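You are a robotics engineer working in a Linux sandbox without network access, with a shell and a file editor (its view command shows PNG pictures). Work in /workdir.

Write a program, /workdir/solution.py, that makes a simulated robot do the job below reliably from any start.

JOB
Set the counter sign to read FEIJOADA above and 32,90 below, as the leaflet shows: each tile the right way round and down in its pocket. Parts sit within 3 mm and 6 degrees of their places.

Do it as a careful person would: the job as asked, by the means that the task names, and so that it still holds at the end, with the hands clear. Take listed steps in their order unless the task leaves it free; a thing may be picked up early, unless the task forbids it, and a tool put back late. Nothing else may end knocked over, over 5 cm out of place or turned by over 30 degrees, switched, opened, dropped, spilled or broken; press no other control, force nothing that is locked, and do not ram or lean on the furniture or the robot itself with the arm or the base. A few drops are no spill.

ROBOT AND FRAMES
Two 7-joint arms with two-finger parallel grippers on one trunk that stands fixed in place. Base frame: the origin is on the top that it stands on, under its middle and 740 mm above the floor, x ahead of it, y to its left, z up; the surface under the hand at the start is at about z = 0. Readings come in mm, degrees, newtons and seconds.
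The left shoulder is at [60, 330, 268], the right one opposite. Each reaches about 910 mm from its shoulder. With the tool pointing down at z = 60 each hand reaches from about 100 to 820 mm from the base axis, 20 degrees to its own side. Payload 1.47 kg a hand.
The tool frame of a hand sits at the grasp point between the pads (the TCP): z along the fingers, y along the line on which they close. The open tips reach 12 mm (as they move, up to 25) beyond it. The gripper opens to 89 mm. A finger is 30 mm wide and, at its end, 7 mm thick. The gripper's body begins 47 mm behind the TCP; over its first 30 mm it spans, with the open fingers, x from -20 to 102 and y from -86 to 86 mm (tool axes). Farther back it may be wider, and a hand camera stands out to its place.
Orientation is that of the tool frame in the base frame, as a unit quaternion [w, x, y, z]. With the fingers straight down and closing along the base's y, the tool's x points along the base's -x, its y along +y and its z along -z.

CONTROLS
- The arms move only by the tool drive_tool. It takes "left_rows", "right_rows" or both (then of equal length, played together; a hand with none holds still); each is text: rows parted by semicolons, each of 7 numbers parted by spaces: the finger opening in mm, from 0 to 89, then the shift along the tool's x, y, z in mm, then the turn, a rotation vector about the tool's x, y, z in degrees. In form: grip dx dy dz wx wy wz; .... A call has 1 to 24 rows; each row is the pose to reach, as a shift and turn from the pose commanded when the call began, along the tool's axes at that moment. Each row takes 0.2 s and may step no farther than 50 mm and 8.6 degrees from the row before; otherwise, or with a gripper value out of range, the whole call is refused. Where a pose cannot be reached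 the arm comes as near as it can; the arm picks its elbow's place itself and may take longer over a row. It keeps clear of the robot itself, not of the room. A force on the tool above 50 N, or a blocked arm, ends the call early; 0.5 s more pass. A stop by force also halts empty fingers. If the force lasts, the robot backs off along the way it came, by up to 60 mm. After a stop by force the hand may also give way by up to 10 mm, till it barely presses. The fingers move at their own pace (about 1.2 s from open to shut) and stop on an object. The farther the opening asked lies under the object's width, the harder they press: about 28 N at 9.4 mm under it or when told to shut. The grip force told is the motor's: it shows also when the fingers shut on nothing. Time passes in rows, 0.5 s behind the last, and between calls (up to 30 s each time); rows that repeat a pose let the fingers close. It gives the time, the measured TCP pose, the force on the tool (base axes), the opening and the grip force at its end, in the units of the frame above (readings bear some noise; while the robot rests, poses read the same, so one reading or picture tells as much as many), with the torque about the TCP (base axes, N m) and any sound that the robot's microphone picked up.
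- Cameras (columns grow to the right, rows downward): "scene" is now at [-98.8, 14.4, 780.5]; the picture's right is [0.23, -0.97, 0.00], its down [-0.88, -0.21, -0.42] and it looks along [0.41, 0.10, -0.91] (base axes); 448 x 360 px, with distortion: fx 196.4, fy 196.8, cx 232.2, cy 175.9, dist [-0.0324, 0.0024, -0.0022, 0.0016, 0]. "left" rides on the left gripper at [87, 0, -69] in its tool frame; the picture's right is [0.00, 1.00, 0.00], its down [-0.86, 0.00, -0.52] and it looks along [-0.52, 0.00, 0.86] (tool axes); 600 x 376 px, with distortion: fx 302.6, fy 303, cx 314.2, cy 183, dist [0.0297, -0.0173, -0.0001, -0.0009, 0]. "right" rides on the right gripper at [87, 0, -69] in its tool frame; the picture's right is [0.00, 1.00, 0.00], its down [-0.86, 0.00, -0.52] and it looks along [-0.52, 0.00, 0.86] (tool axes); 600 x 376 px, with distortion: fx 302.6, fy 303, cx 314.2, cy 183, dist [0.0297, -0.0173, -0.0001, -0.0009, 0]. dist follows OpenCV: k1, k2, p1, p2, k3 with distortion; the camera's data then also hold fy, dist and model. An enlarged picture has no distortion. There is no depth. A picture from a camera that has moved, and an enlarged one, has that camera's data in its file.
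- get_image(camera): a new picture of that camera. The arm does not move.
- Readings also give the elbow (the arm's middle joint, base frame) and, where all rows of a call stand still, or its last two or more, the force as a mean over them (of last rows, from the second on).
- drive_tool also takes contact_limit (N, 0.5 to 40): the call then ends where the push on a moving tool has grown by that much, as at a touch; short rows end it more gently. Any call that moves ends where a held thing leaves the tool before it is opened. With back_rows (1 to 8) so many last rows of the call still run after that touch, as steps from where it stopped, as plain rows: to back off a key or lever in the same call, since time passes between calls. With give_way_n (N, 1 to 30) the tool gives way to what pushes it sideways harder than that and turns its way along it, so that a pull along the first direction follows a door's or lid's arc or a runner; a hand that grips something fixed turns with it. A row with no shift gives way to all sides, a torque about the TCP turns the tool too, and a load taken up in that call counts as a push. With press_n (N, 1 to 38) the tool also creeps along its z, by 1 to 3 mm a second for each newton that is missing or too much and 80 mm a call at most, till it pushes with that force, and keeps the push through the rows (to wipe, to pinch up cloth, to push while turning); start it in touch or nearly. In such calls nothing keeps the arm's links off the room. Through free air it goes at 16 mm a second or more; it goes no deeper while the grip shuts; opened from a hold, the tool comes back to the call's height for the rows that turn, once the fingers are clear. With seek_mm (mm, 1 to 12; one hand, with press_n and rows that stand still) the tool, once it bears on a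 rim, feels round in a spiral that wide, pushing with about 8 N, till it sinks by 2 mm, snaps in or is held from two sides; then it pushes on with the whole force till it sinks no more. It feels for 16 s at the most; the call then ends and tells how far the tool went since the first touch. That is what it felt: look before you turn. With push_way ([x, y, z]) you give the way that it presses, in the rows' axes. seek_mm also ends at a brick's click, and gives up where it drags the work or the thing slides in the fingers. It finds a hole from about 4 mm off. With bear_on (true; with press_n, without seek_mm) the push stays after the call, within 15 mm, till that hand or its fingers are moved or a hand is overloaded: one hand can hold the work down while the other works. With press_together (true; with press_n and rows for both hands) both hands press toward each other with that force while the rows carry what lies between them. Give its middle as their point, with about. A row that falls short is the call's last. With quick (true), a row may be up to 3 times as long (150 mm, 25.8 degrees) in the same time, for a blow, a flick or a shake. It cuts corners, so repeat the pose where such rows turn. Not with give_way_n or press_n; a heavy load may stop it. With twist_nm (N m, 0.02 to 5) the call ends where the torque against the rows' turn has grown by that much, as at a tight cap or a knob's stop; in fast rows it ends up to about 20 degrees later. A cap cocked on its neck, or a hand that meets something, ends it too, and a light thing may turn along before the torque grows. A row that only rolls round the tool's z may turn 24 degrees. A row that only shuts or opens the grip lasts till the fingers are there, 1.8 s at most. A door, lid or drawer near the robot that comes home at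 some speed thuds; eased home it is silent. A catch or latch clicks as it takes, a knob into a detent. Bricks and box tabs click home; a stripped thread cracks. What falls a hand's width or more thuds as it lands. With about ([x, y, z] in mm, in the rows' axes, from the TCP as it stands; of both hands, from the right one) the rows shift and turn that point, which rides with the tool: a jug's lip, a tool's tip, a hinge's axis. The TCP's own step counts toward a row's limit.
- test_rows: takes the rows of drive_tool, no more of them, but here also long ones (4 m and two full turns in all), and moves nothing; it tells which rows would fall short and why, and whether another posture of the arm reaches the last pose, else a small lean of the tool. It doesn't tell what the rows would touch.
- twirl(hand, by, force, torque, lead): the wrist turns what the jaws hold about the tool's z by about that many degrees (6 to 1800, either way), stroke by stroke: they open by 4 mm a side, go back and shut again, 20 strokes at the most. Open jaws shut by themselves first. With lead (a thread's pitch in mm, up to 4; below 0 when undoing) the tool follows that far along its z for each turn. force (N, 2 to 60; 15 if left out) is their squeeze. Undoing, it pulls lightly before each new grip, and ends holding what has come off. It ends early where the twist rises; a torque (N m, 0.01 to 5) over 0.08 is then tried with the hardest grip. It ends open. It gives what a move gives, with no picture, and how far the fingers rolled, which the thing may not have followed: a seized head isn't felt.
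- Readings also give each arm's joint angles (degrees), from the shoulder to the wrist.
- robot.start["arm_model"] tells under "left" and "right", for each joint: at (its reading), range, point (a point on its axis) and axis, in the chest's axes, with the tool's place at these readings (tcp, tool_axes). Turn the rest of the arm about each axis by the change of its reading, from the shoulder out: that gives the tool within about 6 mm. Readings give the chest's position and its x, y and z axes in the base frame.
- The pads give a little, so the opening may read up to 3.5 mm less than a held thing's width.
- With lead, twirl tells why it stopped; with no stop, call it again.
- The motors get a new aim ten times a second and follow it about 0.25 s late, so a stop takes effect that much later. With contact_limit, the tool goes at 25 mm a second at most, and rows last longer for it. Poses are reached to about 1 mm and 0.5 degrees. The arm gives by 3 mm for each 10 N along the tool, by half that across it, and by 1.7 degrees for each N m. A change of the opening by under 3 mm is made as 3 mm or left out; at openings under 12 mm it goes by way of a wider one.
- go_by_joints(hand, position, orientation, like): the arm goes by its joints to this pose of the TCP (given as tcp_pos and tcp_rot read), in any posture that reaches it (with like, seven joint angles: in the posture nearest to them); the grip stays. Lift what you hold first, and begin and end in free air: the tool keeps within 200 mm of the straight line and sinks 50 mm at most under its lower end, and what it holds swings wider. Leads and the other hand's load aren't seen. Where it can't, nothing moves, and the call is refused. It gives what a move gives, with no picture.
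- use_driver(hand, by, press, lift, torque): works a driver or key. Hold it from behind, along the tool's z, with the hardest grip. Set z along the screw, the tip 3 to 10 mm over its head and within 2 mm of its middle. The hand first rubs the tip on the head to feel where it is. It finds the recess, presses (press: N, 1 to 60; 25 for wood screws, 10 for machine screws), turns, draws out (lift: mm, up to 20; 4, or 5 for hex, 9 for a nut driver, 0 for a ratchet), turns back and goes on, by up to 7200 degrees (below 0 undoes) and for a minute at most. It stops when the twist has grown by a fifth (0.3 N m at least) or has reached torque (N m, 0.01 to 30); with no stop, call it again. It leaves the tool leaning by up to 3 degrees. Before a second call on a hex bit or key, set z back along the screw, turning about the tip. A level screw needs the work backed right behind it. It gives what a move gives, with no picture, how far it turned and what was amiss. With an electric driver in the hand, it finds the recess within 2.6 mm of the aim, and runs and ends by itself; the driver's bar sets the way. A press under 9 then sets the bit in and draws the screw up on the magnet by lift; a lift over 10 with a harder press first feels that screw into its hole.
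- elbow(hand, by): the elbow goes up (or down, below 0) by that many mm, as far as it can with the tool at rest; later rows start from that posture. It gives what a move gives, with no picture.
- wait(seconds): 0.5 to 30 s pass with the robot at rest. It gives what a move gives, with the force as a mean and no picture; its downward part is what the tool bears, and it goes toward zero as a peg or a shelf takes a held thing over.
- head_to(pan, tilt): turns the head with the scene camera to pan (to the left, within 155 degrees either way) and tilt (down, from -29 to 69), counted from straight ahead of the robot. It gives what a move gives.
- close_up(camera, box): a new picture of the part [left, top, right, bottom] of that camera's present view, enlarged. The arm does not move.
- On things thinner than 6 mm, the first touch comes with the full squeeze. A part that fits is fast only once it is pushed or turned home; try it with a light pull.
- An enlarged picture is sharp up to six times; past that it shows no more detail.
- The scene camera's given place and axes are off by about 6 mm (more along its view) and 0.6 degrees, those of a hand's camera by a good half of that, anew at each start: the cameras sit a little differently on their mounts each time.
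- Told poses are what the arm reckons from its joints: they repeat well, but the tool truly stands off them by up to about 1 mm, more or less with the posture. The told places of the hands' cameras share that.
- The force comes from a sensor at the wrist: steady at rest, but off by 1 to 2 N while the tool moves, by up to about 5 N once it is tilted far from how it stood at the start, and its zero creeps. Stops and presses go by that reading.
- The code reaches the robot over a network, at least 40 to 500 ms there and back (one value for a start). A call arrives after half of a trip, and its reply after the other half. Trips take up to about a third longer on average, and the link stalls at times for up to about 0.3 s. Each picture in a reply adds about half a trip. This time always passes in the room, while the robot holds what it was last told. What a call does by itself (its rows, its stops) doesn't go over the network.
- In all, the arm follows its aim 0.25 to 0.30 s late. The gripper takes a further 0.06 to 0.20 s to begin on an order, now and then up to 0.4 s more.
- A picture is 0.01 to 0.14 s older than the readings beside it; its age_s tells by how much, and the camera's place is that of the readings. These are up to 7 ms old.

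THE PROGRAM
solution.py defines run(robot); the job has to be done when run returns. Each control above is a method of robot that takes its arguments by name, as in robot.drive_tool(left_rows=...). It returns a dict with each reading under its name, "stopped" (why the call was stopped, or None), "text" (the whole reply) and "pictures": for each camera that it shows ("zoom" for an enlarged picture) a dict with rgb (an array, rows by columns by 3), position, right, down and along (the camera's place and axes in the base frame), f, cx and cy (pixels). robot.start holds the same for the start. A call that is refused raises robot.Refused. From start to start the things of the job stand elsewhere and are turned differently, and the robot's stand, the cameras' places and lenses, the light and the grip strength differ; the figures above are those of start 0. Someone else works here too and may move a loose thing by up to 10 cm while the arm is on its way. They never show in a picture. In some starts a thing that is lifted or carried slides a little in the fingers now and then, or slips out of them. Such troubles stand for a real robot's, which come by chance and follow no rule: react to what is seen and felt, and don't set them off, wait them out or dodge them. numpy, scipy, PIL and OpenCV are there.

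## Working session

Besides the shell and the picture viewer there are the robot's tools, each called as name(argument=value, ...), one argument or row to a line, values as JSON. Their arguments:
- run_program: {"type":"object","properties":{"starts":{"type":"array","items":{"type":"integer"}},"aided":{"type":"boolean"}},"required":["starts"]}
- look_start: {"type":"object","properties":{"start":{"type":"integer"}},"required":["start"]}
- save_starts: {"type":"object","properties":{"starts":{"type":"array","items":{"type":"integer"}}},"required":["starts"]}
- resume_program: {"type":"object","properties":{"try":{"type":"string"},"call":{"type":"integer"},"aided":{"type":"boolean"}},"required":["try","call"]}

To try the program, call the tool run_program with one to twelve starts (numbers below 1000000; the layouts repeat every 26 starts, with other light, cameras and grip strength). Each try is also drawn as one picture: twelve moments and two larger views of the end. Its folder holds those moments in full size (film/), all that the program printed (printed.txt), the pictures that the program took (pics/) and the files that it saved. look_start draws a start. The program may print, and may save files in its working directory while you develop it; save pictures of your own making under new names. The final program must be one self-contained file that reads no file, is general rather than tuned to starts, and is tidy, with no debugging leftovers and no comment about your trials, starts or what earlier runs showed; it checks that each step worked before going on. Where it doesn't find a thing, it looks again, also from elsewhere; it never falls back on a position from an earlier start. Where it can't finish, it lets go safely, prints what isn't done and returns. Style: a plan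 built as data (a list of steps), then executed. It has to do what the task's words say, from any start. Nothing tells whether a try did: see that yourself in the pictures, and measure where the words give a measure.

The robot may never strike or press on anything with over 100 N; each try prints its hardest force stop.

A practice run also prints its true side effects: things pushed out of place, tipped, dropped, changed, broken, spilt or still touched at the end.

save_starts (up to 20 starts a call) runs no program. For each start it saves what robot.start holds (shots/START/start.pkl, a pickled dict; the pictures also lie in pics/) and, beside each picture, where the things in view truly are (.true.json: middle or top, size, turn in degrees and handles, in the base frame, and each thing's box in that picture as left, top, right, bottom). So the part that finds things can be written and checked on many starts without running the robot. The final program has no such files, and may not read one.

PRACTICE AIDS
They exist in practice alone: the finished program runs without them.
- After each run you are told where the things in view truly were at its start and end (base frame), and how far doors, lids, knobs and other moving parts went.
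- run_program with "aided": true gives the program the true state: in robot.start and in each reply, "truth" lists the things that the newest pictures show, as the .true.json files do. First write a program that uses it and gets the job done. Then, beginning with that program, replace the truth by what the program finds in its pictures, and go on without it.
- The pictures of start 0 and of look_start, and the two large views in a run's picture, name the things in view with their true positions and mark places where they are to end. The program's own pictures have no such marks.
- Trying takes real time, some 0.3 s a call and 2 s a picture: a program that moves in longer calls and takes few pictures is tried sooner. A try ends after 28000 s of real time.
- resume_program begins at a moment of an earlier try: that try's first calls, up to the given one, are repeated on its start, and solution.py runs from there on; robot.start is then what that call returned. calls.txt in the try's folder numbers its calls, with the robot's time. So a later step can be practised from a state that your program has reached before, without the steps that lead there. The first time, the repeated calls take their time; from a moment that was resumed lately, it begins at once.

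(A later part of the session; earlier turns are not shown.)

run_program(
  starts=[26,28,6,8,20,24],
)

```text
start 26: the program ran to its end; ended at 736 s after 447 calls; force stops 0; side effects: none; picture: runs/019_start26/film.png
truly, at the start (base frame, mm): letter f tile middle [427.0, -250.0, 9.0], turned 137.0 degrees; letter e tile middle [144.0, -142.0, 9.0], turned 133.0 degrees; letter i tile middle [406.0, 511.0, 9.0], turned -89.0 degrees; letter j tile middle [268.0, 357.0, 9.0], turned -74.0 degrees; letter o tile middle [204.0, -203.0, 9.0], turned -5.0 degrees; letter d tile middle [384.0, -382.0, 9.0], turned -142.0 degrees; letter a tile middle [168.0, -317.0, 9.0], turned -77.0 degrees; figure three tile middle [189.0, 331.0, 9.0], turned 149.0 degrees; figure two tile middle [316.0, -125.0, 9.0], turned -145.0 degrees; figure nine tile middle [101.0, -251.0, 9.0], turned -82.0 degrees; sign leaflet middle [516.0, 33.0, 133.0], turned -93.0 degrees; counter sign middle [256.0, 100.0, 36.0], turned -90.0 degrees; letter r tile middle [370.0, 350.0, 9.0], turned -93.0 degrees
truly, at the end (base frame, mm): letter f tile middle [277.0, 239.0, 57.0], turned -90.0 degrees; letter e tile middle [277.0, 200.0, 57.0], turned -90.0 degrees; letter i tile middle [277.0, 160.0, 57.0], turned -90.0 degrees; letter j tile middle [277.0, 120.0, 57.0], turned -90.0 degrees; letter o tile middle [277.0, 80.0, 57.0], turned -90.0 degrees; letter a tile middle [276.0, 40.0, 56.0], turned -90.0 degrees; letter d tile middle [277.0, 0.0, 57.0], turned -90.0 degrees; letter a tile middle [276.0, -40.0, 57.0], turned -90.0 degrees; figure three tile middle [208.0, 140.0, 38.0], turned -90.0 degrees; figure two tile middle [207.0, 100.0, 38.0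], turned -90.0 degrees; figure nine tile middle [207.0, 44.0, 38.0], turned -90.0 degrees; figure zero tile middle [207.0, 4.0, 38.0], turned -90.0 degrees
.]
   in None [ 0.3  0.2  0.   0.1 -0.   0.2]
  insert 21 [ 75.  -9.  -0. 150. -27.  23.   7.]
   held 2 [ 0.69  0.01 -0.17 -0.01  0.3  -0.04] [0.96 0.96] -0.97
   sign [-0.11  0.47 -0.12 -0.31] 34
   down [0. 0.] [-0.1  0.1] -0.7
   seated 2 [ 0.1  0.2 -1.6 -1.1  1.6 -0.3] 1.0
  drag 9 left [ 100. -251.   18.] [84. 71.  0.] 28 [  57.   53.    8.   73.   43.   89. -131.]
   in None [-0.3 -0.  -0.4  0.   0.2  0. ]
   touch True [ 0.5 -0.5 -1. ]
   drawn None [83.8 69.2 -1.7]
  take 9 left [ 184. -182.   18.] cost 0 42.0 0 [ 76.  19.   0. 113.   0.  48.  -5.]
   in None [-0.2 -0.9  0.2  0.1 -0.1 -0.2]
  insert 15 [ 72. -26.   3. 161. -19.  43.  -2.]
   held 9 [ 0.09 -0.02  0.15 -0.03  0.15 -0.  ] [0.97 0.97] 1.0
   sign [ 0.42 -0.18 -0.21  0.25] 40
   down [0. 0.] [-0.4  0.3] 4.7
   down [0.8 0. ] [1.5 0.5] 5.6
   down [-0.8 -0.8] [-1.3 -0.7] 0.4
   seated 9 [-1.9 -0.6 -1.8 -0.8 -0.   0.5] 0.98
  take 0 left [284. 634.  18.] cost 0 42.0 0 [-54.  -6.   0. 146.   0.  40.  40.]
   in None [ 0.2  0.5 -0.3  0.1  0.1 -0.3]
  insert 14 [ 74. -17.   2. 153. -21.  42.   1.]
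   held 0 [ 0.55  0.02 -0.1   0.01 -0.45  0.  ] [0.97 0.97] -1.0
   sign [-0.05 -0.12 -0.19  0.08] 20
   down [0. 0.] [-0.2  0.6] 4.6
   down [ 0.  -0.8] [-0.2 -0.8] 4.3
   down [0.8 0. ] [ 0.3 -0.4] 5.3
   down [-1.4  0. ] [-1.   0.1] -0.2
   seated 0 [-0.7 -0.2 -2.1  0.5  0.8 -0.5] 0.99
   locate [253.07795839 100.6514754  -90.98934066] [256.07795839  99.6514754  -89.98934066] 0.9367250643774185
   sign [ 0.  0. -0.  0.] 0
  inspect 11 90
   seated E [-6. -6.  0. -0.  0.  0.] 0.0
   seated I [-6. -6.  0. -0.  0.  0.] 0.0
   seated J [ 3.  -1.5  0.  -0.   0.   0. ] 0.0
   seated O [-0.6  0.5 -2.6  0.8  0.7 -0.6] 0.99
   seated A [-0.2  0.1 -2.9 -0.4  1.3  0.1] 0.97
   seated D [ 0.2  0.7 -3.3  1.7 -1.1 -0.4] 0.97
   seated A [ 0.3 -0.  -1.9  0.8 -0.5  0.5] 0.69
   seated 3 [-6. -6. -0. -0.  0.  0.] 0.0
   seated 2 [-1.6 -0.4 -1.8  0.6  0.1 -0.3] 0.0
   seated 9 [-1.  -1.  -2.  -0.1  1.3  0.3] 0.98
   seated 0 [ 0.5 -0.5 -2.1  0.5 -0.9 -0.1] 1.0
  inspect 1 90
   seated F [-0.4 -0.2 -2.6 -0.5  0.6 -0.1] 1.0
   seated E [-0.5 -0.6 -3.2 -0.7 -1.  -0.3] 0.99
   seated I [-0.3  0.2 -1.7  0.7  2.6  0.5] 1.0
   seated J [ 1.  -0.3 -2.  -0.   0.8 -0.2] 1.0
   seated 3 [-1.3  0.6 -0.3 -0.6 -1.7  4.3] 0.0
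  inspect 8 90
   seated 3 [-0.5 -0.  -2.  -0.3  0.7 -0.4] 1.0
   seated 2 [-0.2 -0.3 -2.  -0.8  1.1 -0.5] 1.0
  inspect 7 90
   seated A [-0.5 -0.5 -2.3  1.6 -0.7  0.7] 0.99
All tiles are set.
END 735.7

start 28: the program ran to its end; ended at 690 s after 418 calls; force stops 0; side effects: none; picture: runs/019_start28/film.png
truly, at the start (base frame, mm): letter f tile middle [453.0, -297.0, 9.0], turned 148.0 degrees; letter e tile middle [120.0, -137.0, 9.0], turned 172.0 degrees; letter i tile middle [494.0, 454.0, 9.0], turned -139.0 degrees; letter j tile middle [310.0, 351.0, 9.0], turned -83.0 degrees; letter o tile middle [361.0, -138.0, 9.0], turned 84.0 degrees; letter d tile middle [256.0, -283.0, 9.0], turned 134.0 degrees; letter a tile middle [105.0, -244.0, 9.0], turned -60.0 degrees; figure three tile middle [176.0, 349.0, 9.0], turned -98.0 degrees; figure two tile middle [333.0, -208.0, 9.0], turned 9.0 degrees; figure nine tile middle [265.0, -198.0, 9.0], turned -78.0 degrees; figure zero tile middle [247.0, 582.0, 9.0], turned -124.0 degrees; counter sign middle [306.0, 100.0, 36.0], turned -90.0 degrees; sign leaflet middle [590.0, 26.0, 133.0], turned -81.0 degrees
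truly, at the end (base frame, mm): letter f tile middle [326.0, 240.0, 56.0], turned -90.0 degrees; letter e tile middle [326.0, 200.0, 56.0], turned -90.0 degrees; letter i tile middle [326.0, 160.0, 57.0], turned -90.0 degrees; letter j tile middle [327.0, 120.0, 57.0], turned -90.0 degrees; letter o tile middle [327.0, 80.0, 57.0], turned 90.0 degrees; letter a tile middle [326.0, 40.0, 56.0], turned -90.0 degrees; letter d tile middle [326.0, -1.0, 56.0], turned -90.0 degrees; letter a tile middle [327.0, -40.0, 57.0], turned -90.0 degrees; figure three tile middle [257.0, 140.0, 38.0], turned -90.0 degrees; figure two tile middle [257.0, 100.0, 38.0], turned -90.0 degrees; figure nine tile middle [257.0, 44.0, 38.0], turned -90.0 degrees; figure zero tile middle [258.0, 3.0, 38.0], turned 90.0 degrees
 in None [ 0.5  0.2 -0.4  0.1  0.  -0. ]
set the 2: the fingers did not get hold of the tile
  take 2 left [ 332. -208.   18.] cost 0 42.0 0 [  63.   33.   -0.   92.    0.   55. -108.]
   saw [('2', 395.0, -200.0, 18.0)]
set the 2: the tile was not where it had been seen
  take 2 left [ 395. -200.   18.] cost 0 42.0 0 [58. 37.  0. 85. -0. 58. 77.]
   in None [ 0.4  0.2 -0.4  0.  -0.1 -0.1]
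  insert 20 [ 58. -35.   3. 167. -17.  42. -17.]
   held 2 [-1.23 -0.13  0.34  0.05 -0.11  0.02] [0.96 0.96] 1.0
   sign [-0.27 -0.37  0.08  0.  ] 48
   down [0. 0.] [-0.1 -0.1] 0.1
   seated 2 [-0.3  0.4 -1.   0.3 -0.8  0.2] 1.0
  take 9 left [ 265. -198.   18.] cost 0 42.0 0 [ 69.  26.  -0. 103.   0.  51.  -9.]
   in None [ 0.3 -0.3 -0.5 -0.2 -0.   0.2]
  insert 16 [ 63. -22.   3. 158. -20.  40. -10.]
   held 9 [-0.14 -0.27  0.04  0.08  0.35  0.06] [0.96 0.96] 1.0
   sign [ 0.08 -0.38  0.41  0.  ] 40
   down [0. 0.] [0.1 0.2] 4.3
   down [-0.8  0. ] [-0.7 -0. ] -0.2
   seated 9 [-1.2  0.  -1.4  0.1  0.6  0.2] 1.0
  take 0 left [248. 584.  18.] cost 0 42.0 0 [-53. -18.   0. 158.   0.  41.   3.]
   in None [ 0.3  0.3 -0.4  0.1 -0.1 -0.2]
  insert 14 [ 67. -14.   2. 151. -21.  40.  -6.]
   held 0 [-0.68 -0.21 -0.21  0.04  0.26  0.02] [0.97 0.97] 1.0
   sign [0.02 0.01 0.05 0.05] 20
   down [0. 0.] [-0.1  0.2] 0.2
   seated 0 [-0.4  0.4 -1.2  0.3  0.3 -0.1] 1.0
   locate [303.74744906  99.08516716 -90.34676311] [305.74744906 100.08516716 -89.84676311] 0.9379381093926746
   sign [ 0. -0.  0.  0.] 0
  inspect 11 90
   seated E [-6. -6.  0. -0.  0.  0.] 0.0
   seated I [-6. -6.  0. -0.  0.  0.] 0.0
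   seated J [-1.5  1.5 -0.  -0.   0.   0. ] 0.0
   seated O [ 0.3  1.  -1.2 -0.2  0.2  0.2] 0.98
   seated A [-0.1  0.2 -1.3 -0.6  1.2  0.1] 0.98
   seated D [ 1.3  0.3 -2.1 -0.   0.3 -0.3] 0.99
   seated A [ 0.8  0.6 -0.1  0.9 -0.8  0.5] 0.64
   seated 3 [-6. -6.  0. -0.  0.  0.] 0.0
   seated 2 [ 0.   0.4 -1.3 -0.  -0.8  0.5] 0.0
   seated 9 [-0.1  0.2 -1.1  0.   0.8  0. ] 0.98
   seated 0 [ 1.   0.4 -0.9  0.9 -0.2  0.4] 1.0
  inspect 1 90
   seated F [ 0.8  0.  -1.4  1.1  2.   0. ] 0.99
   seated E [ 0.9 -0.  -1.1  0.2  0.2 -0. ] 0.98
   seated I [ 0.4  0.6 -0.8  1.4 -0.1  0.3] 0.99
   seated J [ 1.2  0.5 -1.3  0.3  0.1  0.4] 0.99
   seated 3 [ 1.  -1.1 -0.7  6.2  0.4  3.6] 0.0
  inspect 8 90
   seated 3 [ 0.4  0.1 -1.3  0.4  0.2 -0. ] 1.0
   seated 2 [ 1.   0.7 -1.8 -0.4  0.2 -0.2] 1.0
  inspect 7 90
   seated A [ 1.1  0.3 -0.7  1.4 -1.   0.6] 0.98
All tiles are set.
END 690.1

start 6: the program ran to its end; ended at 673 s after 396 calls; force stops 0; side effects: none; picture: runs/019_start6/film.png
truly, at the start (base frame, mm): letter f tile middle [440.0, -286.0, 9.0], turned 17.0 degrees; letter e tile middle [94.0, -203.0, 9.0], turned -164.0 degrees; letter i tile middle [512.0, 323.0, 9.0], turned 160.0 degrees; letter j tile middle [202.0, 235.0, 9.0], turned -25.0 degrees; letter o tile middle [273.0, -224.0, 9.0], turned -121.0 degrees; letter a tile middle [44.0, 234.0, 9.0], turned 75.0 degrees; figure three tile middle [134.0, 222.0, 9.0], turned 54.0 degrees; figure two tile middle [372.0, -321.0, 9.0], turned 63.0 degrees; figure nine tile middle [183.0, -257.0, 9.0], turned -111.0 degrees; figure zero tile middle [437.0, 444.0, 9.0], turned -52.0 degrees; sign leaflet middle [560.0, -18.0, 133.0], turned -84.0 degrees; counter sign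 middle [256.0, 0.0, 36.0], turned -90.0 degrees; letter r tile middle [370.0, 250.0, 9.0], turned -93.0 degrees
truly, at the end (base frame, mm): letter f tile middle [276.0, 140.0, 56.0], turned -90.0 degrees; letter e tile middle [276.0, 100.0, 56.0], turned -90.0 degrees; letter i tile middle [276.0, 60.0, 57.0], turned 90.0 degrees; letter j tile middle [277.0, 20.0, 57.0], turned -90.0 degrees; letter o tile middle [277.0, -20.0, 57.0], turned 90.0 degrees; letter a tile middle [276.0, -60.0, 56.0], turned -90.0 degrees; letter d tile middle [276.0, -100.0, 56.0], turned -90.0 degrees; letter a tile middle [277.0, -140.0, 57.0], turned -90.0 degrees; figure three tile middle [207.0, 40.0, 38.0], turned -90.0 degrees; figure two tile middle [207.0, 0.0, 38.0], turned -90.0 degrees; figure nine tile middle [207.0, -56.0, 38.0], turned -90.0 degrees; figure zero tile middle [207.0, -96.0, 38.0], turned -90.0 degrees
4  0.1 -0.  -0.2]
  insert 97 [  29.   34.   63.  108.  -39.   93. -158.]
   held 3 [ 0.8  -0.16 -0.36 -0.01  0.03 -0.04] [0.96 0.96] 0.87
   sign [-0.87  1.2   0.44  0.  ] 62
   down [0. 0.] [-0.3 -0.2] -0.3
   seated 3 [ 0.1  0.1 -0.7  0.3  0.3 -0.5] 1.0
  take 2 right [ 373. -322.   18.] cost 0 42.0 0 [  2. -19.  -0. 158.  -0.  41. 118.]
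   in None [ 0.3  0.1 -0.2 -0.1 -0.2 -0.3]
  insert 14 [ 74. -17.   2. 153. -21.  42.   1.]
   held 2 [ 0.56  0.48  0.38 -0.02  0.28  0.04] [0.96 0.96] -1.0
   sign [0.7  0.17 0.27 0.11] 20
   down [0. 0.] [0.  0.2] 4.4
   down [ 0.  -0.8] [-0.2 -0.9] 0.2
   seated 2 [ 0.4 -0.9 -0.7 -0.8  0.6 -0.5] 0.99
  take 9 left [ 182. -256.   18.] cost 19 42.0 11 [ 72.  23.   4. 111.  13.  34. -45.]
   in None [-0.3 -0.1  0.2 -0.  -0.1 -0.1]
  insert 23 [ 68. -16.   5. 157. -23.  22.   2.]
   held 9 [-0.64 -0.03 -0.1  -0.02  0.02 -0.01] [0.95 0.95] 0.97
   sign [-2.38 -1.91  0.33 -0.11] 36
   down [0. 0.] [ 0.2 -0.1] -0.4
   seated 9 [ 0.2 -0.5 -2.5 -1.1 -0.   0.5] 0.97
  take 0 left [436. 443.  18.] cost 0 42.0 0 [-17.  -3.  -0. 143.  -0.  40. -68.]
   in None [-0.2  0.   0.1 -0.1 -0.1 -0.1]
  insert 15 [ 81.   1.  -1. 134. -21.  44.   5.]
   held 0 [ 0.19  0.11 -0.02 -0.01  0.    0.  ] [0.97 0.97] -1.0
   sign [ 0.34 -0.05 -0.11 -0.07] 20
   down [0. 0.] [-0.3  0.1] -0.2
   seated 0 [-0.7 -0.3 -2.   1.3  0.7 -0.4] 0.98
   locate [252.54573619   0.87339294 -90.84199938] [255.54573619   0.87339294 -89.84199938] 0.9302289376578462
   sign [-0.  0.  0. -0.] 0
  inspect 11 90
   seated E [-6. -6. -0.  0.  0. -0.] 0.0
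   seated I [-6. -6.  0.  0.  0. -0.] 0.0
   seated J [ 3.  -4.5  0.   0.   0.  -0. ] 0.0
   seated O [ 0.3  0.1 -2.3  0.7  0.5 -0.6] 0.99
   seated A [ 0.1 -0.6 -2.7  0.2  1.1  0.1] 0.98
   seated D [ 1.7 -0.5 -3.5  1.2 -0.8  0.3] 0.98
   seated A [ 2.  -0.1 -1.9  0.4 -0.  -0.1] 0.68
   seated 3 [-6. -6. -0.  0.  0. -0.] 0.0
   seated 2 [ 0.  -1.6 -1.5  0.8 -0.5 -0.4] 0.0
   seated 9 [ 0.8 -1.6 -1.8 -0.2  1.7  0.4] 0.98
   seated 0 [ 1.4 -1.1 -1.8  0.2 -1.7  0.3] 0.99
  inspect 1 90
   seated F [ 1.2 -1.1 -3.  -0.4  1.3 -0.2] 1.0
   seated E [ 1.3 -1.3 -3.1 -1.9 -0.4 -0.1] 0.99
   seated I [ 2.1 -0.4 -1.5  0.   2.6  0.1] 1.0
   seated J [ 2.8 -0.5 -2.  -0.2  1.3 -0. ] 1.0
   seated 3 [ 4.5  1.5  0.   0.   0.  -0. ] 0.0
  inspect 8 90
   seated 3 [ 1.5 -0.8 -2.4 -0.7  1.  -0.8] 1.0
   seated 2 [ 1.9 -1.2 -2.3 -0.8  1.4 -0.2] 1.0
  inspect 7 90
   seated A [ 1.7 -1.  -2.2  0.7 -0.7  0.2] 0.99
All tiles are set.
END 672.6

start 8: the program ran to its end; ended at 710 s after 413 calls; force stops 0; side effects: none; picture: runs/019_start8/film.png
truly, at the start (base frame, mm): letter f tile middle [483.0, -256.0, 9.0], turned 42.0 degrees; letter e tile middle [176.0, -148.0, 9.0], turned -159.0 degrees; letter i tile middle [449.0, 383.0, 9.0], turned 44.0 degrees; letter j tile middle [348.0, 230.0, 9.0], turned -174.0 degrees; letter o tile middle [303.0, -237.0, 9.0], turned -148.0 degrees; letter a tile middle [176.0, 317.0, 9.0], turned 36.0 degrees; letter d tile middle [196.0, -238.0, 9.0], turned -178.0 degrees; letter a tile middle [77.0, -243.0, 9.0], turned -26.0 degrees; figure three tile middle [268.0, 238.0, 9.0], turned -28.0 degrees; figure two tile middle [439.0, -326.0, 9.0], turned -172.0 degrees; figure nine tile middle [252.0, -308.0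, 9.0], turned 148.0 degrees; figure zero tile middle [355.0, 433.0, 9.0], turned 62.0 degrees; counter sign middle [306.0, 0.0, 36.0], turned -90.0 degrees; sign leaflet middle [580.0, 32.0, 133.0], turned -85.0 degrees; letter r tile middle [420.0, 250.0, 9.0], turned -93.0 degrees
truly, at the end (base frame, mm): letter f tile middle [326.0, 140.0, 56.0], turned -90.0 degrees; letter e tile middle [326.0, 100.0, 56.0], turned -90.0 degrees; letter i tile middle [326.0, 60.0, 57.0], turned 90.0 degrees; letter j tile middle [326.0, 19.0, 56.0], turned -90.0 degrees; letter o tile middle [326.0, -20.0, 56.0], turned 90.0 degrees; letter a tile middle [326.0, -60.0, 56.0], turned -90.0 degrees; letter d tile middle [327.0, -100.0, 57.0], turned -90.0 degrees; letter a tile middle [327.0, -140.0, 57.0], turned -90.0 degrees; figure three tile middle [257.0, 40.0, 38.0], turned -90.0 degrees; figure two tile middle [257.0, 0.0, 38.0], turned -90.0 degrees; figure nine tile middle [257.0, -56.0, 38.0], turned -90.0 degrees; figure zero tile middle [257.0, -96.0, 38.0], turned -90.0 degrees
ed 3 [-1.2  0.1 -1.6 -0.4 -0.2 -0.5] 1.0
  take 2 right [ 439. -326.   18.] cost 0 42.0 0 [  1.  -6.  -0. 145.   0.  40.  -7.]
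   in None [-0.4  0.2  0.5  0.1  0.   0.3]
  insert 14 [ 67. -14.   1. 150. -22.  40.  -5.]
   held 2 [ 0.21  0.14  0.02 -0.01  0.18  0.02] [0.96 0.96] -1.0
   sign [-0.65  0.84 -0.09  0.16] 20
   down [0. 0.] [0.3 0.5] 3.8
   down [-0.2  0.6] [0.  0.8] 4.2
   down [0.6 0. ] [ 0.3 -0.5] 4.1
   down [-0.4 -0.2] [-0.8 -0.3] 5.0
   down [1. 0.] [0.8 0. ] -0.2
   seated 2 [ 1.1 -0.5 -1.5 -0.6  0.5 -0. ] 1.0
  take 9 left [ 252. -307.   18.] cost 0 42.0 0 [  73.   46.   -0.   70.    0.   64. -139.]
   in None [ 0.2 -0.4  0.5 -0.1 -0.2 -0.1]
  insert 15 [ 72.  -4.  -1. 140. -22.  41.  -2.]
   held 9 [-0.27 -0.15  0.44 -0.03  0.1  -0.03] [0.97 0.98] 1.0
   sign [ 0.91 -0.24 -0.15 -0.12] 40
   down [0. 0.] [-0.6  0.1] 4.0
   down [0.  0.6] [-0.1  0.8] 5.0
   down [ 0.  -0.8] [ 1.3 -1.3] 5.6
   down [-1.  -0.6] [-1.  -0.4] -0.1
   seated 9 [-1.6 -0.4 -2.1 -0.7  0.7  0.6] 0.98
  take 0 left [354. 435.  18.] cost 0 42.0 0 [-20. -19.   0. 158.   0.  41.  42.]
   in None [-0.3 -0.3  0.2  0.1  0.1  0.2]
  insert 15 [ 75.   3.  -2. 132. -21.  43.  -2.]
   held 0 [ 0.25 -0.42  0.27 -0.03  0.33 -0.02] [0.98 0.98] 1.0
   sign [-0.13 -0.21 -0.09 -0.02] 20
   down [0. 0.] [0.1 0.3] -0.2
   seated 0 [-0.5  0.3 -2.1  0.8  1.2 -0.6] 1.0
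   locate [303.84697366   0.79573945 -91.20935848] [ 3.05846974e+02 -2.04260553e-01 -9.02093585e+01] 0.9346465089726609
   sign [-0.  0.  0.  0.] 0
  inspect 11 90
   seated E [-6. -6. -0.  0.  0.  0.] 0.0
   seated I [-6. -6.  0.  0.  0.  0.] 0.0
   seated J [-1.5  3.   0.   0.   0.   0. ] 0.0
   seated O [-0.5  1.  -2.6  0.2  1.6 -0.8] 0.99
   seated A [-0.1  1.  -2.8 -0.1  1.1  0.1] 0.98
   seated D [ 0.7  1.5 -3.8  1.1 -1.3 -0.4] 0.98
   seated A [ 0.8  1.  -1.4  0.4 -0.8 -0. ] 0.69
   seated 3 [-6. -6.  0.  0.  0.  0.] 0.0
   seated 2 [-0.5  0.1 -2.1 -0.  -1.6  0.3] 0.0
   seated 9 [-0.7  0.2 -1.8  0.2  0.7  0.1] 0.97
   seated 0 [ 0.7  0.4 -2.   0.9 -1.7  0.2] 1.0
  inspect 1 90
   seated F [-1.3 -0.8 -2.8 -0.1  0.7 -0.2] 1.0
   seated E [ 0.1 -1.1 -3.5 -1.  -1.1 -0.1] 0.99
   seated I [ 0.6 -0.5 -2.1  1.4  2.8  0.3] 1.0
   seated J [ 1.3 -0.6 -1.6  0.3  1.3  0.1] 1.0
   seated 3 [-0.3 -1.1 -0.9  4.2 -1.3  3.7] 0.0
  inspect 8 90
   seated 3 [-0.1 -0.2 -2.4  0.1  1.  -0.5] 1.0
   seated 2 [ 1.3 -0.6 -2.7 -1.4  1.2 -0.5] 1.0
  inspect 7 90
   seated A [ 0.3  0.6 -2.3  1.2 -0.2  0.1] 0.98
All tiles are set.
END 710.2

start 20: the program ran to its end; ended at 822 s after 425 calls; force stops 0; side effects: none; picture: runs/019_start20/film.png
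truly, at the start (base frame, mm): letter f tile middle [486.0, 6.0, 9.0], turned -32.0 degrees; letter e tile middle [11.0, 233.0, 9.0], turned -32.0 degrees; letter i tile middle [454.0, 673.0, 9.0], turned -102.0 degrees; letter j tile middle [284.0, 525.0, 9.0], turned -101.0 degrees; letter o tile middle [230.0, 35.0, 9.0], turned -171.0 degrees; letter a tile middle [135.0, 613.0, 9.0], turned -156.0 degrees; letter d tile middle [352.0, -85.0, 9.0], turned -13.0 degrees; letter a tile middle [219.0, -87.0, 9.0], turned 26.0 degrees; figure two tile middle [166.0, 9.0, 9.0], turned 34.0 degrees; figure nine tile middle [31.0, 88.0, 9.0], turned -45.0 degrees; figure zero tile middle [375.0, 632.0, 9.0], turned -64.0 degrees; sign leaflet middle [526.0, 281.0, 133.0], turned -105.0 degrees; counter sign middle [256.0, 300.0, 36.0], turned -90.0 degrees; letter r tile middle [370.0, 550.0, 9.0], turned -93.0 degrees; figure five tile middle [285.0, 630.0, 9.0], turned -83.0 degrees
truly, at the end (base frame, mm): letter f tile middle [276.0, 440.0, 56.0], turned -90.0 degrees; letter e tile middle [276.0, 400.0, 57.0], turned -90.0 degrees; letter i tile middle [277.0, 360.0, 57.0], turned -90.0 degrees; letter j tile middle [276.0, 320.0, 57.0], turned -90.0 degrees; letter o tile middle [277.0, 280.0, 57.0], turned 90.0 degrees; letter a tile middle [276.0, 240.0, 56.0], turned -90.0 degrees; letter d tile middle [276.0, 200.0, 56.0], turned -90.0 degrees; letter a tile middle [276.0, 160.0, 56.0], turned -90.0 degrees; figure three tile middle [207.0, 340.0, 38.0], turned -90.0 degrees; figure two tile middle [207.0, 300.0, 38.0], turned -90.0 degrees; figure nine tile middle [208.0, 244.0, 38.0], turned -90.0 degrees; figure zero tile middle [207.0, 204.0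, 38.0], turned 90.0 degrees
 -0.2]
  insert 69 [-39. -34.  37. 158.  14.  81. 161.]
   held 3 [ 0.    0.35  0.07  0.03 -0.   -0.02] [0.98 0.98] -0.0
   sign [ 0.84 -1.55  0.78 -0.08] 67
   down [0. 0.] [-0.3 -0. ] -0.2
   seated 3 [-0.2 -0.5 -1.5 -0.2  0.4 -0.1] 1.0
  take 2 left [166.  10.  18.] cost 79 42.0 31 [  42.   -2.   -2.  149.   51.   61. -144.]
   in None [-0.4  0.3 -0.9  0.2 -0.  -0.2]
  insert 105 [ 122.  -39.  -52.  163.  -40.   98. -159.]
   held 2 [-0.74 -0.1  -4.11 -0.   -0.07 -0.05] [0.96 0.96] -0.71
   sign [0.2  0.86 0.15 0.04] 30
   down [0. 0.] [-0.2 -0. ] -0.4
   seated 2 [-0.3 -0.3 -1.5  0.9  1.2 -0.4] 1.0
  take 9 right [31. 89. 18.] cost 79 32.0 48 [ 41.  14.  48. 125.   0.  56.  45.]
   in None [-0.5 -0.3 -0.1 -0.2  0.   0.1]
  insert 0 [77. 28.  0. 95. -0. 58. 77.]
   held 9 [ 0.28  0.12 -0.54 -0.27 -0.01  0.02] [0.94 0.94] 0.0
   sign [-0.3   0.27 -0.03  0.11] 40
   down [0. 0.] [-0.5 -0.4] 0.1
   seated 9 [ 0.2 -1.  -0.9  0.3  0.5  0.2] 0.97
  take 0 left [375. 632.  18.] cost 19 42.0 12 [ -53.    9.    2.  127.   17.   52. -126.]
   in None [-0.4  0.3 -0.1 -0.2  0.1 -0.2]
  insert 116 [ 107.  -59.  -35.  169.  -43.   86. -165.]
   held 0 [-0.33 -0.18 -0.26  0.01 -0.39 -0.01] [0.97 0.97] -0.97
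   sign [-0.36  0.25  0.24 -0.08] 20
   down [0. 0.] [ 0.2 -0.6] 0.3
   seated 0 [ 0.3 -0.6 -1.1  0.2 -0.4 -0.1] 1.0
   locate [253.74605607 299.92368207 -91.20056843] [256.74605607 299.92368207 -90.20056843] 0.9289904248766818
   sign [-0.  0.  0. -0.] 0
  inspect 11 90
   seated E [-6. -6.  0.  0.  0. -0.] 0.0
   seated I [-6. -6.  0.  0.  0. -0.] 0.0
   seated J [-0.  0.  0.  0.  0. -0.] 0.0
   seated O [-0.1  0.2 -1.2 -0.1 -0.6 -0.3] 0.99
   seated A [ 0.3 -0.5 -1.3 -0.5  1.3  0. ] 0.98
   seated D [ 1.1 -0.6 -2.  -0.2  0.4 -0.2] 0.99
   seated A [ 1.3 -0.8 -1.1 -1.1 -0.4 -0.5] 0.7
   seated 3 [-6. -6. -0.  0.  0. -0.] 0.0
   seated 2 [-0.4 -0.8 -1.2  0.9 -0.1 -0.5] 0.0
   seated 9 [ 0.  -0.2 -1.1 -0.3  0.6  0.2] 0.98
   seated 0 [ 0.1 -1.3 -1.   0.4 -0.7 -0.2] 1.0
  inspect 1 90
   seated F [-0.2 -2.1 -1.1 -0.6 -0.4 -0.3] 0.98
   seated E [-0.1 -2.  -1.7 -0.7 -1.4  0.3] 0.98
   seated I [ 0.5 -1.5 -0.6  0.4  0.8 -0.1] 0.99
   seated J [ 0.7 -2.  -1.3 -1.1  0.2 -0.9] 0.99
   seated 3 [-0.6 -2.1 -0.1 -0.7 -1.6  3.7] 0.0
  inspect 8 90
   seated 3 [ 0.  -1.4 -1.1 -0.5  0.2 -0.3] 1.0
   seated 2 [ 0.4 -1.5 -2.  -1.3 -0.3 -0.1] 1.0
   seated A [-6. -6.  0.  0.  0. -0.] 0.0
  inspect 7 90
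   seated A [ 0.7 -0.8 -1.   1.2  0.2  0.2] 0.99
All tiles are set.
END 822.0

start 24: the program ran to its end; ended at 822 s after 492 calls; force stops 0; side effects: none; picture: runs/019_start24/film.png
truly, at the start (base frame, mm): letter f tile middle [536.0, -215.0, 9.0], turned 50.0 degrees; letter e tile middle [173.0, -93.0, 9.0], turned 47.0 degrees; letter i tile middle [502.0, 422.0, 9.0], turned 74.0 degrees; letter j tile middle [307.0, 331.0, 9.0], turned -109.0 degrees; letter o tile middle [289.0, -141.0, 9.0], turned -113.0 degrees; letter a tile middle [180.0, 418.0, 9.0], turned -120.0 degrees; letter d tile middle [425.0, -286.0, 9.0], turned 171.0 degrees; letter a tile middle [155.0, -277.0, 9.0], turned 121.0 degrees; figure three tile middle [159.0, 335.0, 9.0], turned 118.0 degrees; figure two tile middle [395.0, -222.0, 9.0], turned 15.0 degrees; figure nine tile middle [302.0, -247.0, 9.0], turned 66.0 degrees; figure zero tile middle [542.0, 506.0, 9.0], turned 122.0 degrees; counter sign middle [306.0, 100.0, 36.0], turned -90.0 degrees; sign leaflet middle [586.0, 70.0, 133.0], turned -76.0 degrees; letter r tile middle [420.0, 350.0, 9.0], turned -93.0 degrees
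truly, at the end (base frame, mm): letter f tile middle [326.0, 240.0, 56.0], turned -90.0 degrees; letter e tile middle [327.0, 200.0, 57.0], turned -90.0 degrees; letter i tile middle [327.0, 160.0, 57.0], turned 90.0 degrees; letter j tile middle [326.0, 120.0, 56.0], turned -90.0 degrees; letter o tile middle [327.0, 80.0, 57.0], turned -90.0 degrees; letter a tile middle [326.0, 40.0, 57.0], turned -90.0 degrees; letter d tile middle [326.0, -1.0, 56.0], turned -90.0 degrees; letter a tile middle [327.0, -40.0, 57.0], turned -90.0 degrees; figure three tile middle [258.0, 140.0, 38.0], turned -90.0 degrees; figure two tile middle [257.0, 99.0, 38.0], turned -90.0 degrees; figure nine tile middle [257.0, 44.0, 38.0], turned -90.0 degrees; figure zero tile middle [257.0, 4.0, 38.0], turned 90.0 degrees
.  -0.5 -0.2 -0.2  0.1  0.2]
  insert 38 [ 55. -46.   1. 174. -16.  45. -24.]
   held 3 [-0.54 -0.19  0.17 -0.    0.29  0.  ] [0.97 0.97] 1.0
   sign [ 0.71 -0.92  0.21  0.17] 46
   down [0. 0.] [-0.6  0.1] 0.1
   seated 3 [-0.5  0.2 -1.3  0.1 -0.1 -0.4] 1.0
  take 2 left [ 395. -222.   18.] cost 0 42.0 0 [59. 41. -0. 78.  0. 61. 74.]
   in None [-0.2  0.1 -0.1 -0.1 -0.   0.3]
  insert 20 [ 58. -35.   3. 167. -17.  42. -17.]
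   held 2 [-0.47 -0.32  0.09  0.05 -0.13 -0.  ] [0.97 0.97] 1.0
   sign [-0.24 -0.3   0.21  0.08] 46
   down [0. 0.] [-0.1 -0.1] -0.4
   seated 2 [-0.4  0.2 -1.5  1.2 -0.8 -0.3] 1.0
  take 9 left [ 302. -247.   18.] cost 0 42.0 0 [ 67.  37.  -0.  85.   0.  58. 133.]
   in None [ 0.2 -0.1  0.1  0.2  0.1 -0.2]
  insert 16 [ 63. -22.   3. 158. -20.  40. -10.]
   held 9 [-0.18 -0.27  0.19 -0.01  0.36 -0.01] [0.96 0.96] 1.0
   sign [ 0.2   0.03  0.11 -0.  ] 40
   down [0. 0.] [-0.3  0. ] -0.2
   seated 9 [-0.9  0.2 -1.5 -0.5  0.4  0.7] 0.98
  take 0 left [543. 507.  18.] cost 0 42.0 0 [-20.  17.  -0. 116.   0.  47. -77.]
   in None [-0.3  0.5  0.4 -0.1 -0.1 -0.1]
  insert 14 [ 67. -14.   2. 151. -21.  40.  -6.]
   held 0 [ 0.47 -0.28  0.33  0.07  0.31  0.04] [0.97 0.97] 1.0
   sign [-0.09 -0.09  0.04  0.09] 20
   down [0. 0.] [-0.1  0.2] -0.2
   seated 0 [-0.3 -0.1 -1.6  0.5  0.7  0. ] 1.0
   locate [303.88554602  99.56262188 -90.93492526] [305.88554602  99.56262188 -89.93492526] 0.932661533742929
   sign [ 0. -0.  0. -0.] 0
  inspect 11 90
   seated E [-6. -6.  0. -0.  0. -0.] 0.0
   seated I [-6. -6.  0. -0.  0. -0.] 0.0
   seated J [ 6.  6. -0. -0.  0. -0.] 0.0
   seated O [-1.1  1.2 -2.   0.6  0.2 -0.1] 0.99
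   seated A [ 0.1  0.8 -1.8 -0.8  1.4  0.2] 0.99
   seated D [ 0.9  0.7 -2.9  0.8 -1.  -0.5] 0.98
   seated A [-0.3  0.5 -0.5  0.9 -0.5  0.4] 0.65
   seated 3 [-6. -6.  0. -0.  0. -0.] 0.0
   seated 2 [-0.5  0.4 -1.4  0.8  1.2 -0.4] 0.0
   seated 9 [-0.1  0.5 -1.6 -0.   1.4  0.2] 0.97
   seated 0 [ 0.5  0.4 -1.6  0.6 -0.5  0.2] 1.0
  inspect 1 90
   seated F [-0.8 -0.  -2.8  0.6  1.1 -0.4] 0.99
   seated E [ 0.1  0.4 -2.9 -0.6 -1.9 -0.1] 0.99
   seated I [ 0.6  1.  -1.   0.9  0.7  0.1] 1.0
   seated J [ 0.5  0.1 -1.6 -0.1  0.4  0. ] 0.99
   seated 3 [ 0.1  1.1 -0.4  1.2 -0.2  1.4] 0.0
   seated 2 [ 6.   1.5 -0.  -0.   0.  -0. ] 0.0
  inspect 8 90
   seated 3 [ 0.6  0.8 -1.9 -0.1  0.2 -0.6] 1.0
   seated 2 [ 1.   0.2 -1.8  0.   0.3 -0.2] 1.0
  inspect 7 90
   seated A [ 0.1 -0.1 -1.6  2.1 -0.3  0.5] 0.99
All tiles are set.
END 821.9
```

```bash
cd /workdir; grep -h -v -E "^   (in None|held|sign \[|down|seated|saw|locate|search)|^  (take|insert|inspect)" runs/019*/printed.txt | cut -c1-170; ls runs/019_start28/pics | tail -24; cat mont.py
```

```text
calibrated right [256.38 299.95 -90.22] [-1.03 -0.11 -0.84 -0.39  0.32  0.27] [234, 240, 229] 0.36
calibrated left [255.87 300.09 -90.28] [ 3.54 -1.36 -1.32  0.17  0.25  0.01] [239, 240, 239] 0.34
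  lay [450. -20.  18.] [ 48.  28.  -1.  99. -11.  65. -38.]
  drag E right [ 10. 235.  18.] [ 84. -71.   0.] 48 [  61.   24.   12.  122.   76.   53. -138.]
   touch True [ 0.3  0.2 -0.5]
   drawn None [ 82.9 -68.3  -1.1]
set the J: the fingers did not get hold of the tile
set the J: the tile was not where it had been seen
   move: go_by_joints was refused: it found no way there; n [-118.   30.   54.  120.  -10.   87. -156.] [ -17.  -38.  -37.  168.   19.   70. -150.]
   move: go_by_joints was refused: it found no way there; n [-118.   30.   54.  120.  -10.   87. -156.] [ -20.  -41.  -37.  156.   16.   85. -146.]
    left hand would fall short: row 3, 4, 5 (row 3: the arm would meet the robot's body; short by 4.0 mm and 0.0 degrees; no clear pos
set the 3: the arm can't go in this way
  drag 3 left [ 64. 432.  18.] [ 19. 108.   0.] 40 [-123.  -27.   -5.  165.   13.   79. -163.]
   touch True [-0.3 -0.1 -0.6]
   drawn None [ 19.9 107.3  -1.4]
All tiles are set.
END 822.0
calibrated right [307.13  99.79 -90.06] [-1.7   2.16 -3.21  0.09  0.38  0.11] [235, 240, 234] 0.45
calibrated left [306.54  99.76 -90.  ] [-0.54  0.9   3.62 -0.23  0.34  0.06] [234, 240, 234] 0.32
the left arm found no clear way
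the right arm found no clear way
   move: go_by_joints was refused: it found no way there; n [  30.  -10.    0.  105.    0.   85. -147.] [  93.   14.    0.  105.    1.   63. -147.]
   move: go_by_joints was refused: it found no way there; n [  65.  -10.    0.  105.    0.   85. -148.] [  93.   14.    0.  105.    1.   63. -147.]
   move: go_by_joints was refused: it found no way there; n [  68.  -14.   10.   97.    2.   97. -135.] [  93.   14.    0.  105.    1.   63. -147.]
   move: go_by_joints was refused: it found no way there; n [  65.  -27.    6.   95.    3.  111. -141.] [  93.   14.    0.  105.    1.   63. -147.]
the right arm found no clear way
the left arm found no clear way
the right arm found no clear way
the right arm found no clear way
the left arm found no clear way
the right arm found no clear way
the left arm found no clear way
the left arm found no clear way
   move: go_by_joints was refused: it found no way there; n [  59.  -49.  -20.  145.   -1.   98. -137.] [  47.  -64.  -32.  158.  -18.  101. -149.]
   move: go_by_joints was refused: it found no way there; n [  51.  -57.  -28.  142.  -13.  110. -149.] [  47.  -64.  -32.  158.  -18.  101. -149.]
   move: go_by_joints was refused: it found no way there; n [  42.  -69.  -36.  143.  -28.  120. -162.] [  47.  -64.  -32.  158.  -18.  101. -149.]
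   move: go_by_joints was refused: it found no way there; n [  47.  -59.  -33.  125.  -22.  127. -162.] [  47.  -64.  -32.  158.  -18.  101. -149.]
the right arm found no clear way
  lay [130. -20.  18.] [ 74.   1.   0. 135.   9.  57.  23.]
   in stopped in row 2 (left hand): the force on the tool changed by as much as was asked; the commanded pose now lies on the row's line, as far along as the tool got [ 0
  drag 3 left [159. 335.  18.] [103.  38.   0.] 95 [ 32. -28.   6. 166. -13.  79. 163.]
   touch True [-0.1 -0.5 -0.4]
   drawn None [104.1  37.1  -1. ]
All tiles are set.
END 821.9
calibrated right [256.39  99.91 -90.29] [-2.24  0.66  0.19  0.23  0.03  0.02] [232, 240, 240] 0.32
calibrated left [255.86 100.15 -89.97] [-0.82  0.43  0.2   0.02  0.25  0.05] [236, 240, 235] 0.37
   move: go_by_joints was refused: it found no way there; n [ 65. -35.   0. 135.   0.  80. 166.] [ 72.  30.  35.  84. -23.  92. 166.]
the left arm found no clear way
   move: go_by_joints was refused: it found no way there; n [ 30. -10.   0. 105.   0.  85.   0.] [ 80.  69. -26.  31.  25.  83. -39.]
   move: go_by_joints was refused: it found no way there; n [29. -7.  1. 93.  0. 95.  1.] [ 80.  69. -26.  31.  25.  83. -39.]
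   move: go_by_joints was refused: it found no way there; n [ 29.  -3.   1.  77.  -0. 106.   1.] [ 80.  69. -26.  31.  25.  83. -39.]
   move: go_by_joints was refused: it found no way there; n [ 29.   8.   2.  52.  -0. 121.   1.] [ 80.  69. -26.  31.  25.  83. -39.]
set the J: the right arm found no clear way
set the J: the fingers did not get hold of the tile
set the J: the tile was not where it had been seen
  drag A left [ 67. 422.  18.] [ 19. 108.   0.] 55 [-79. -31.  33. 165.  -0.  78. 154.]
   touch True [ 0.6  0.3 -1. ]
   drawn None [ 18.8 107.8  -1.2]
  drag A left [ 168. -317.   18.] [110.   0.   0.] 29 [  58.   40.   10.   87.   41.   57. -109.]
   touch True [ 0.9 -0.2 -1.2]
   drawn None [109.5  -1.8  -1.3]
   move: go_by_joints was refused: it found no way there; n [ 44. -40.  -8. 166. -21.  82.  -9.] [118. -42. -11. 176. -51.  75. 138.]
  drag 9 left [ 100. -251.   18.] [84. 71.  0.] 28 [  57.   53.    8.   73.   43.   89. -131.]
   touch True [ 0.5 -0.5 -1. ]
   drawn None [83.8 69.2 -1.7]
All tiles are set.
END 735.7
calibrated right [306.18 100.03 -89.9 ] [ 0.69 -0.68  4.42 -0.36  0.16  0.02] [231, 240, 240] 0.35
calibrated left [306.4   99.95 -89.88] [-0.65 -2.64 -5.51 -0.17  0.04  0.01] [239, 240, 240] 0.35
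the left arm found no clear way
the right arm found no clear way
the left arm found no clear way
the right arm found no clear way
  drag A left [ 105. -244.   18.] [ 19. 108.   0.] 28 [  57.   51.    7.   76.   44.   89. -133.]
   touch True [ 0.1 -0.2 -0.5]
   drawn None [ 19.7 105.7  -1.1]
set the 2: the fingers did not get hold of the tile
set the 2: the tile was not where it had been seen
All tiles are set.
END 690.1
calibrated right [256.47  -1.4  -89.75] [ 0.76 -0.82 -1.21 -0.1  -0.25 -0.05] [240, 240, 233] 0.38
calibrated left [ 2.5499e+02  2.0000e-01 -8.9870e+01] [ 1.48  3.04 -5.7  -0.24  0.49  0.08] [234, 240, 237] 0.4
set the F: the tile does not lie well in the fingers
  lay [410. -40.  18.] [ 40.   7.  -0. 130.  -0.  43.  85.]
  drag A right [ 130. -412.   18.] [ 84. -71.   0.] 35 [ -88.  -29.   -6.  167.   15.   78. -160.]
   touch True [-0.  -0.3 -0.4]
   drawn None [ 84.1 -71.4  -0.7]
All tiles are set.
END 672.6
calibrated right [306.37   0.43 -89.99] [ 0.04 -1.82 -9.11 -0.28 -0.13 -0.03] [240, 240, 240] 0.37
calibrated left [ 3.0603e+02  2.1000e-01 -9.0240e+01] [-1.31 -1.82 -6.68 -0.08  0.28  0.06] [240, 240, 240] 0.39
  lay [450. 360.  18.] [ -4.  -4.   0. 143.   0.  41.  86.]
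set the D: the fingers did not get hold of the tile
set the D: the tile was not where it had been seen
  drag A left [  78. -243.   18.] [46. 39.  0.] 45 [  55.   28.   11.  115.   69.   59. -136.]
   touch True [ 0.2 -0.2 -0.9]
   drawn None [44.4 36.  -1.4]
set the A: the right arm found no clear way
All tiles are set.
END 710.2
399_left.json
399_left.png
404_left.json
404_left.png
412_left.json
412_left.png
422_left.json
422_left.png
428_left.json
428_left.png
437_left.json
437_left.png
445_left.json
445_left.png
448_left.json
448_left.png
453_left.json
453_left.png
456_left.json
456_left.png
459_left.json
459_left.png
462_left.json
462_left.png
import sys,cv2,numpy as np
out=sys.argv[1]; fs=sys.argv[2:]
ims=[cv2.resize(cv2.imread(f),(600,376)) for f in fs]
for im,f in zip(ims,fs): cv2.putText(im,f.split('/')[-1],(5,15),0,.5,(0,255,255),1)
while len(ims)%2: ims.append(ims[0]*0)
cv2.imwrite(out,np.vstack([np.hstack(ims[i:i+2]) for i in range(0,len(ims),2)]))
```

View /workdir/runs/019_start28/film.png

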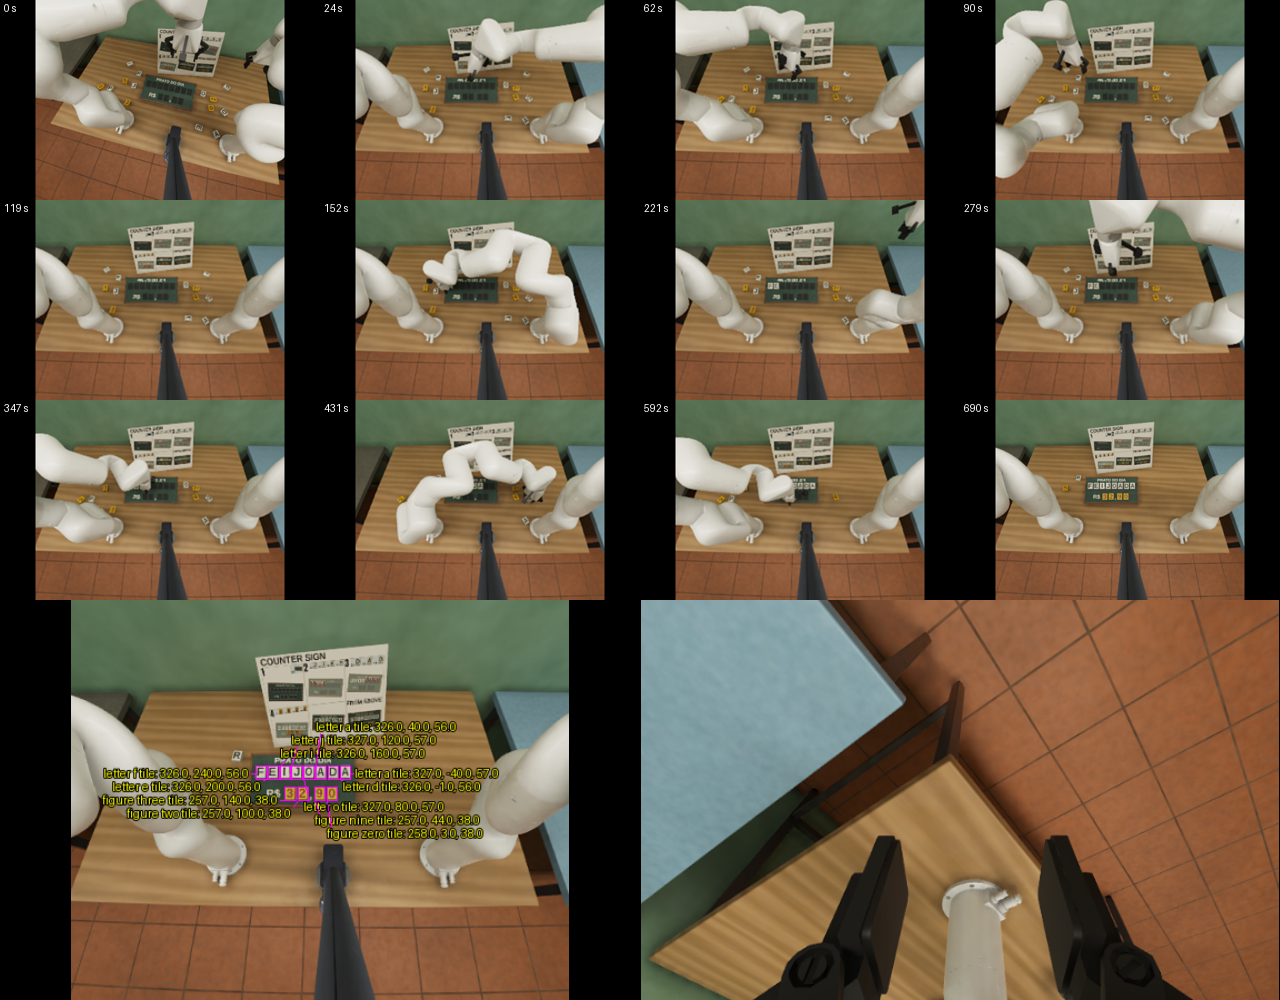

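```bash
cd /workdir; python3 mont.py view/m.png runs/019_start28/pics/{453,456,459,462}_left.png
```

```text
(no output)
```

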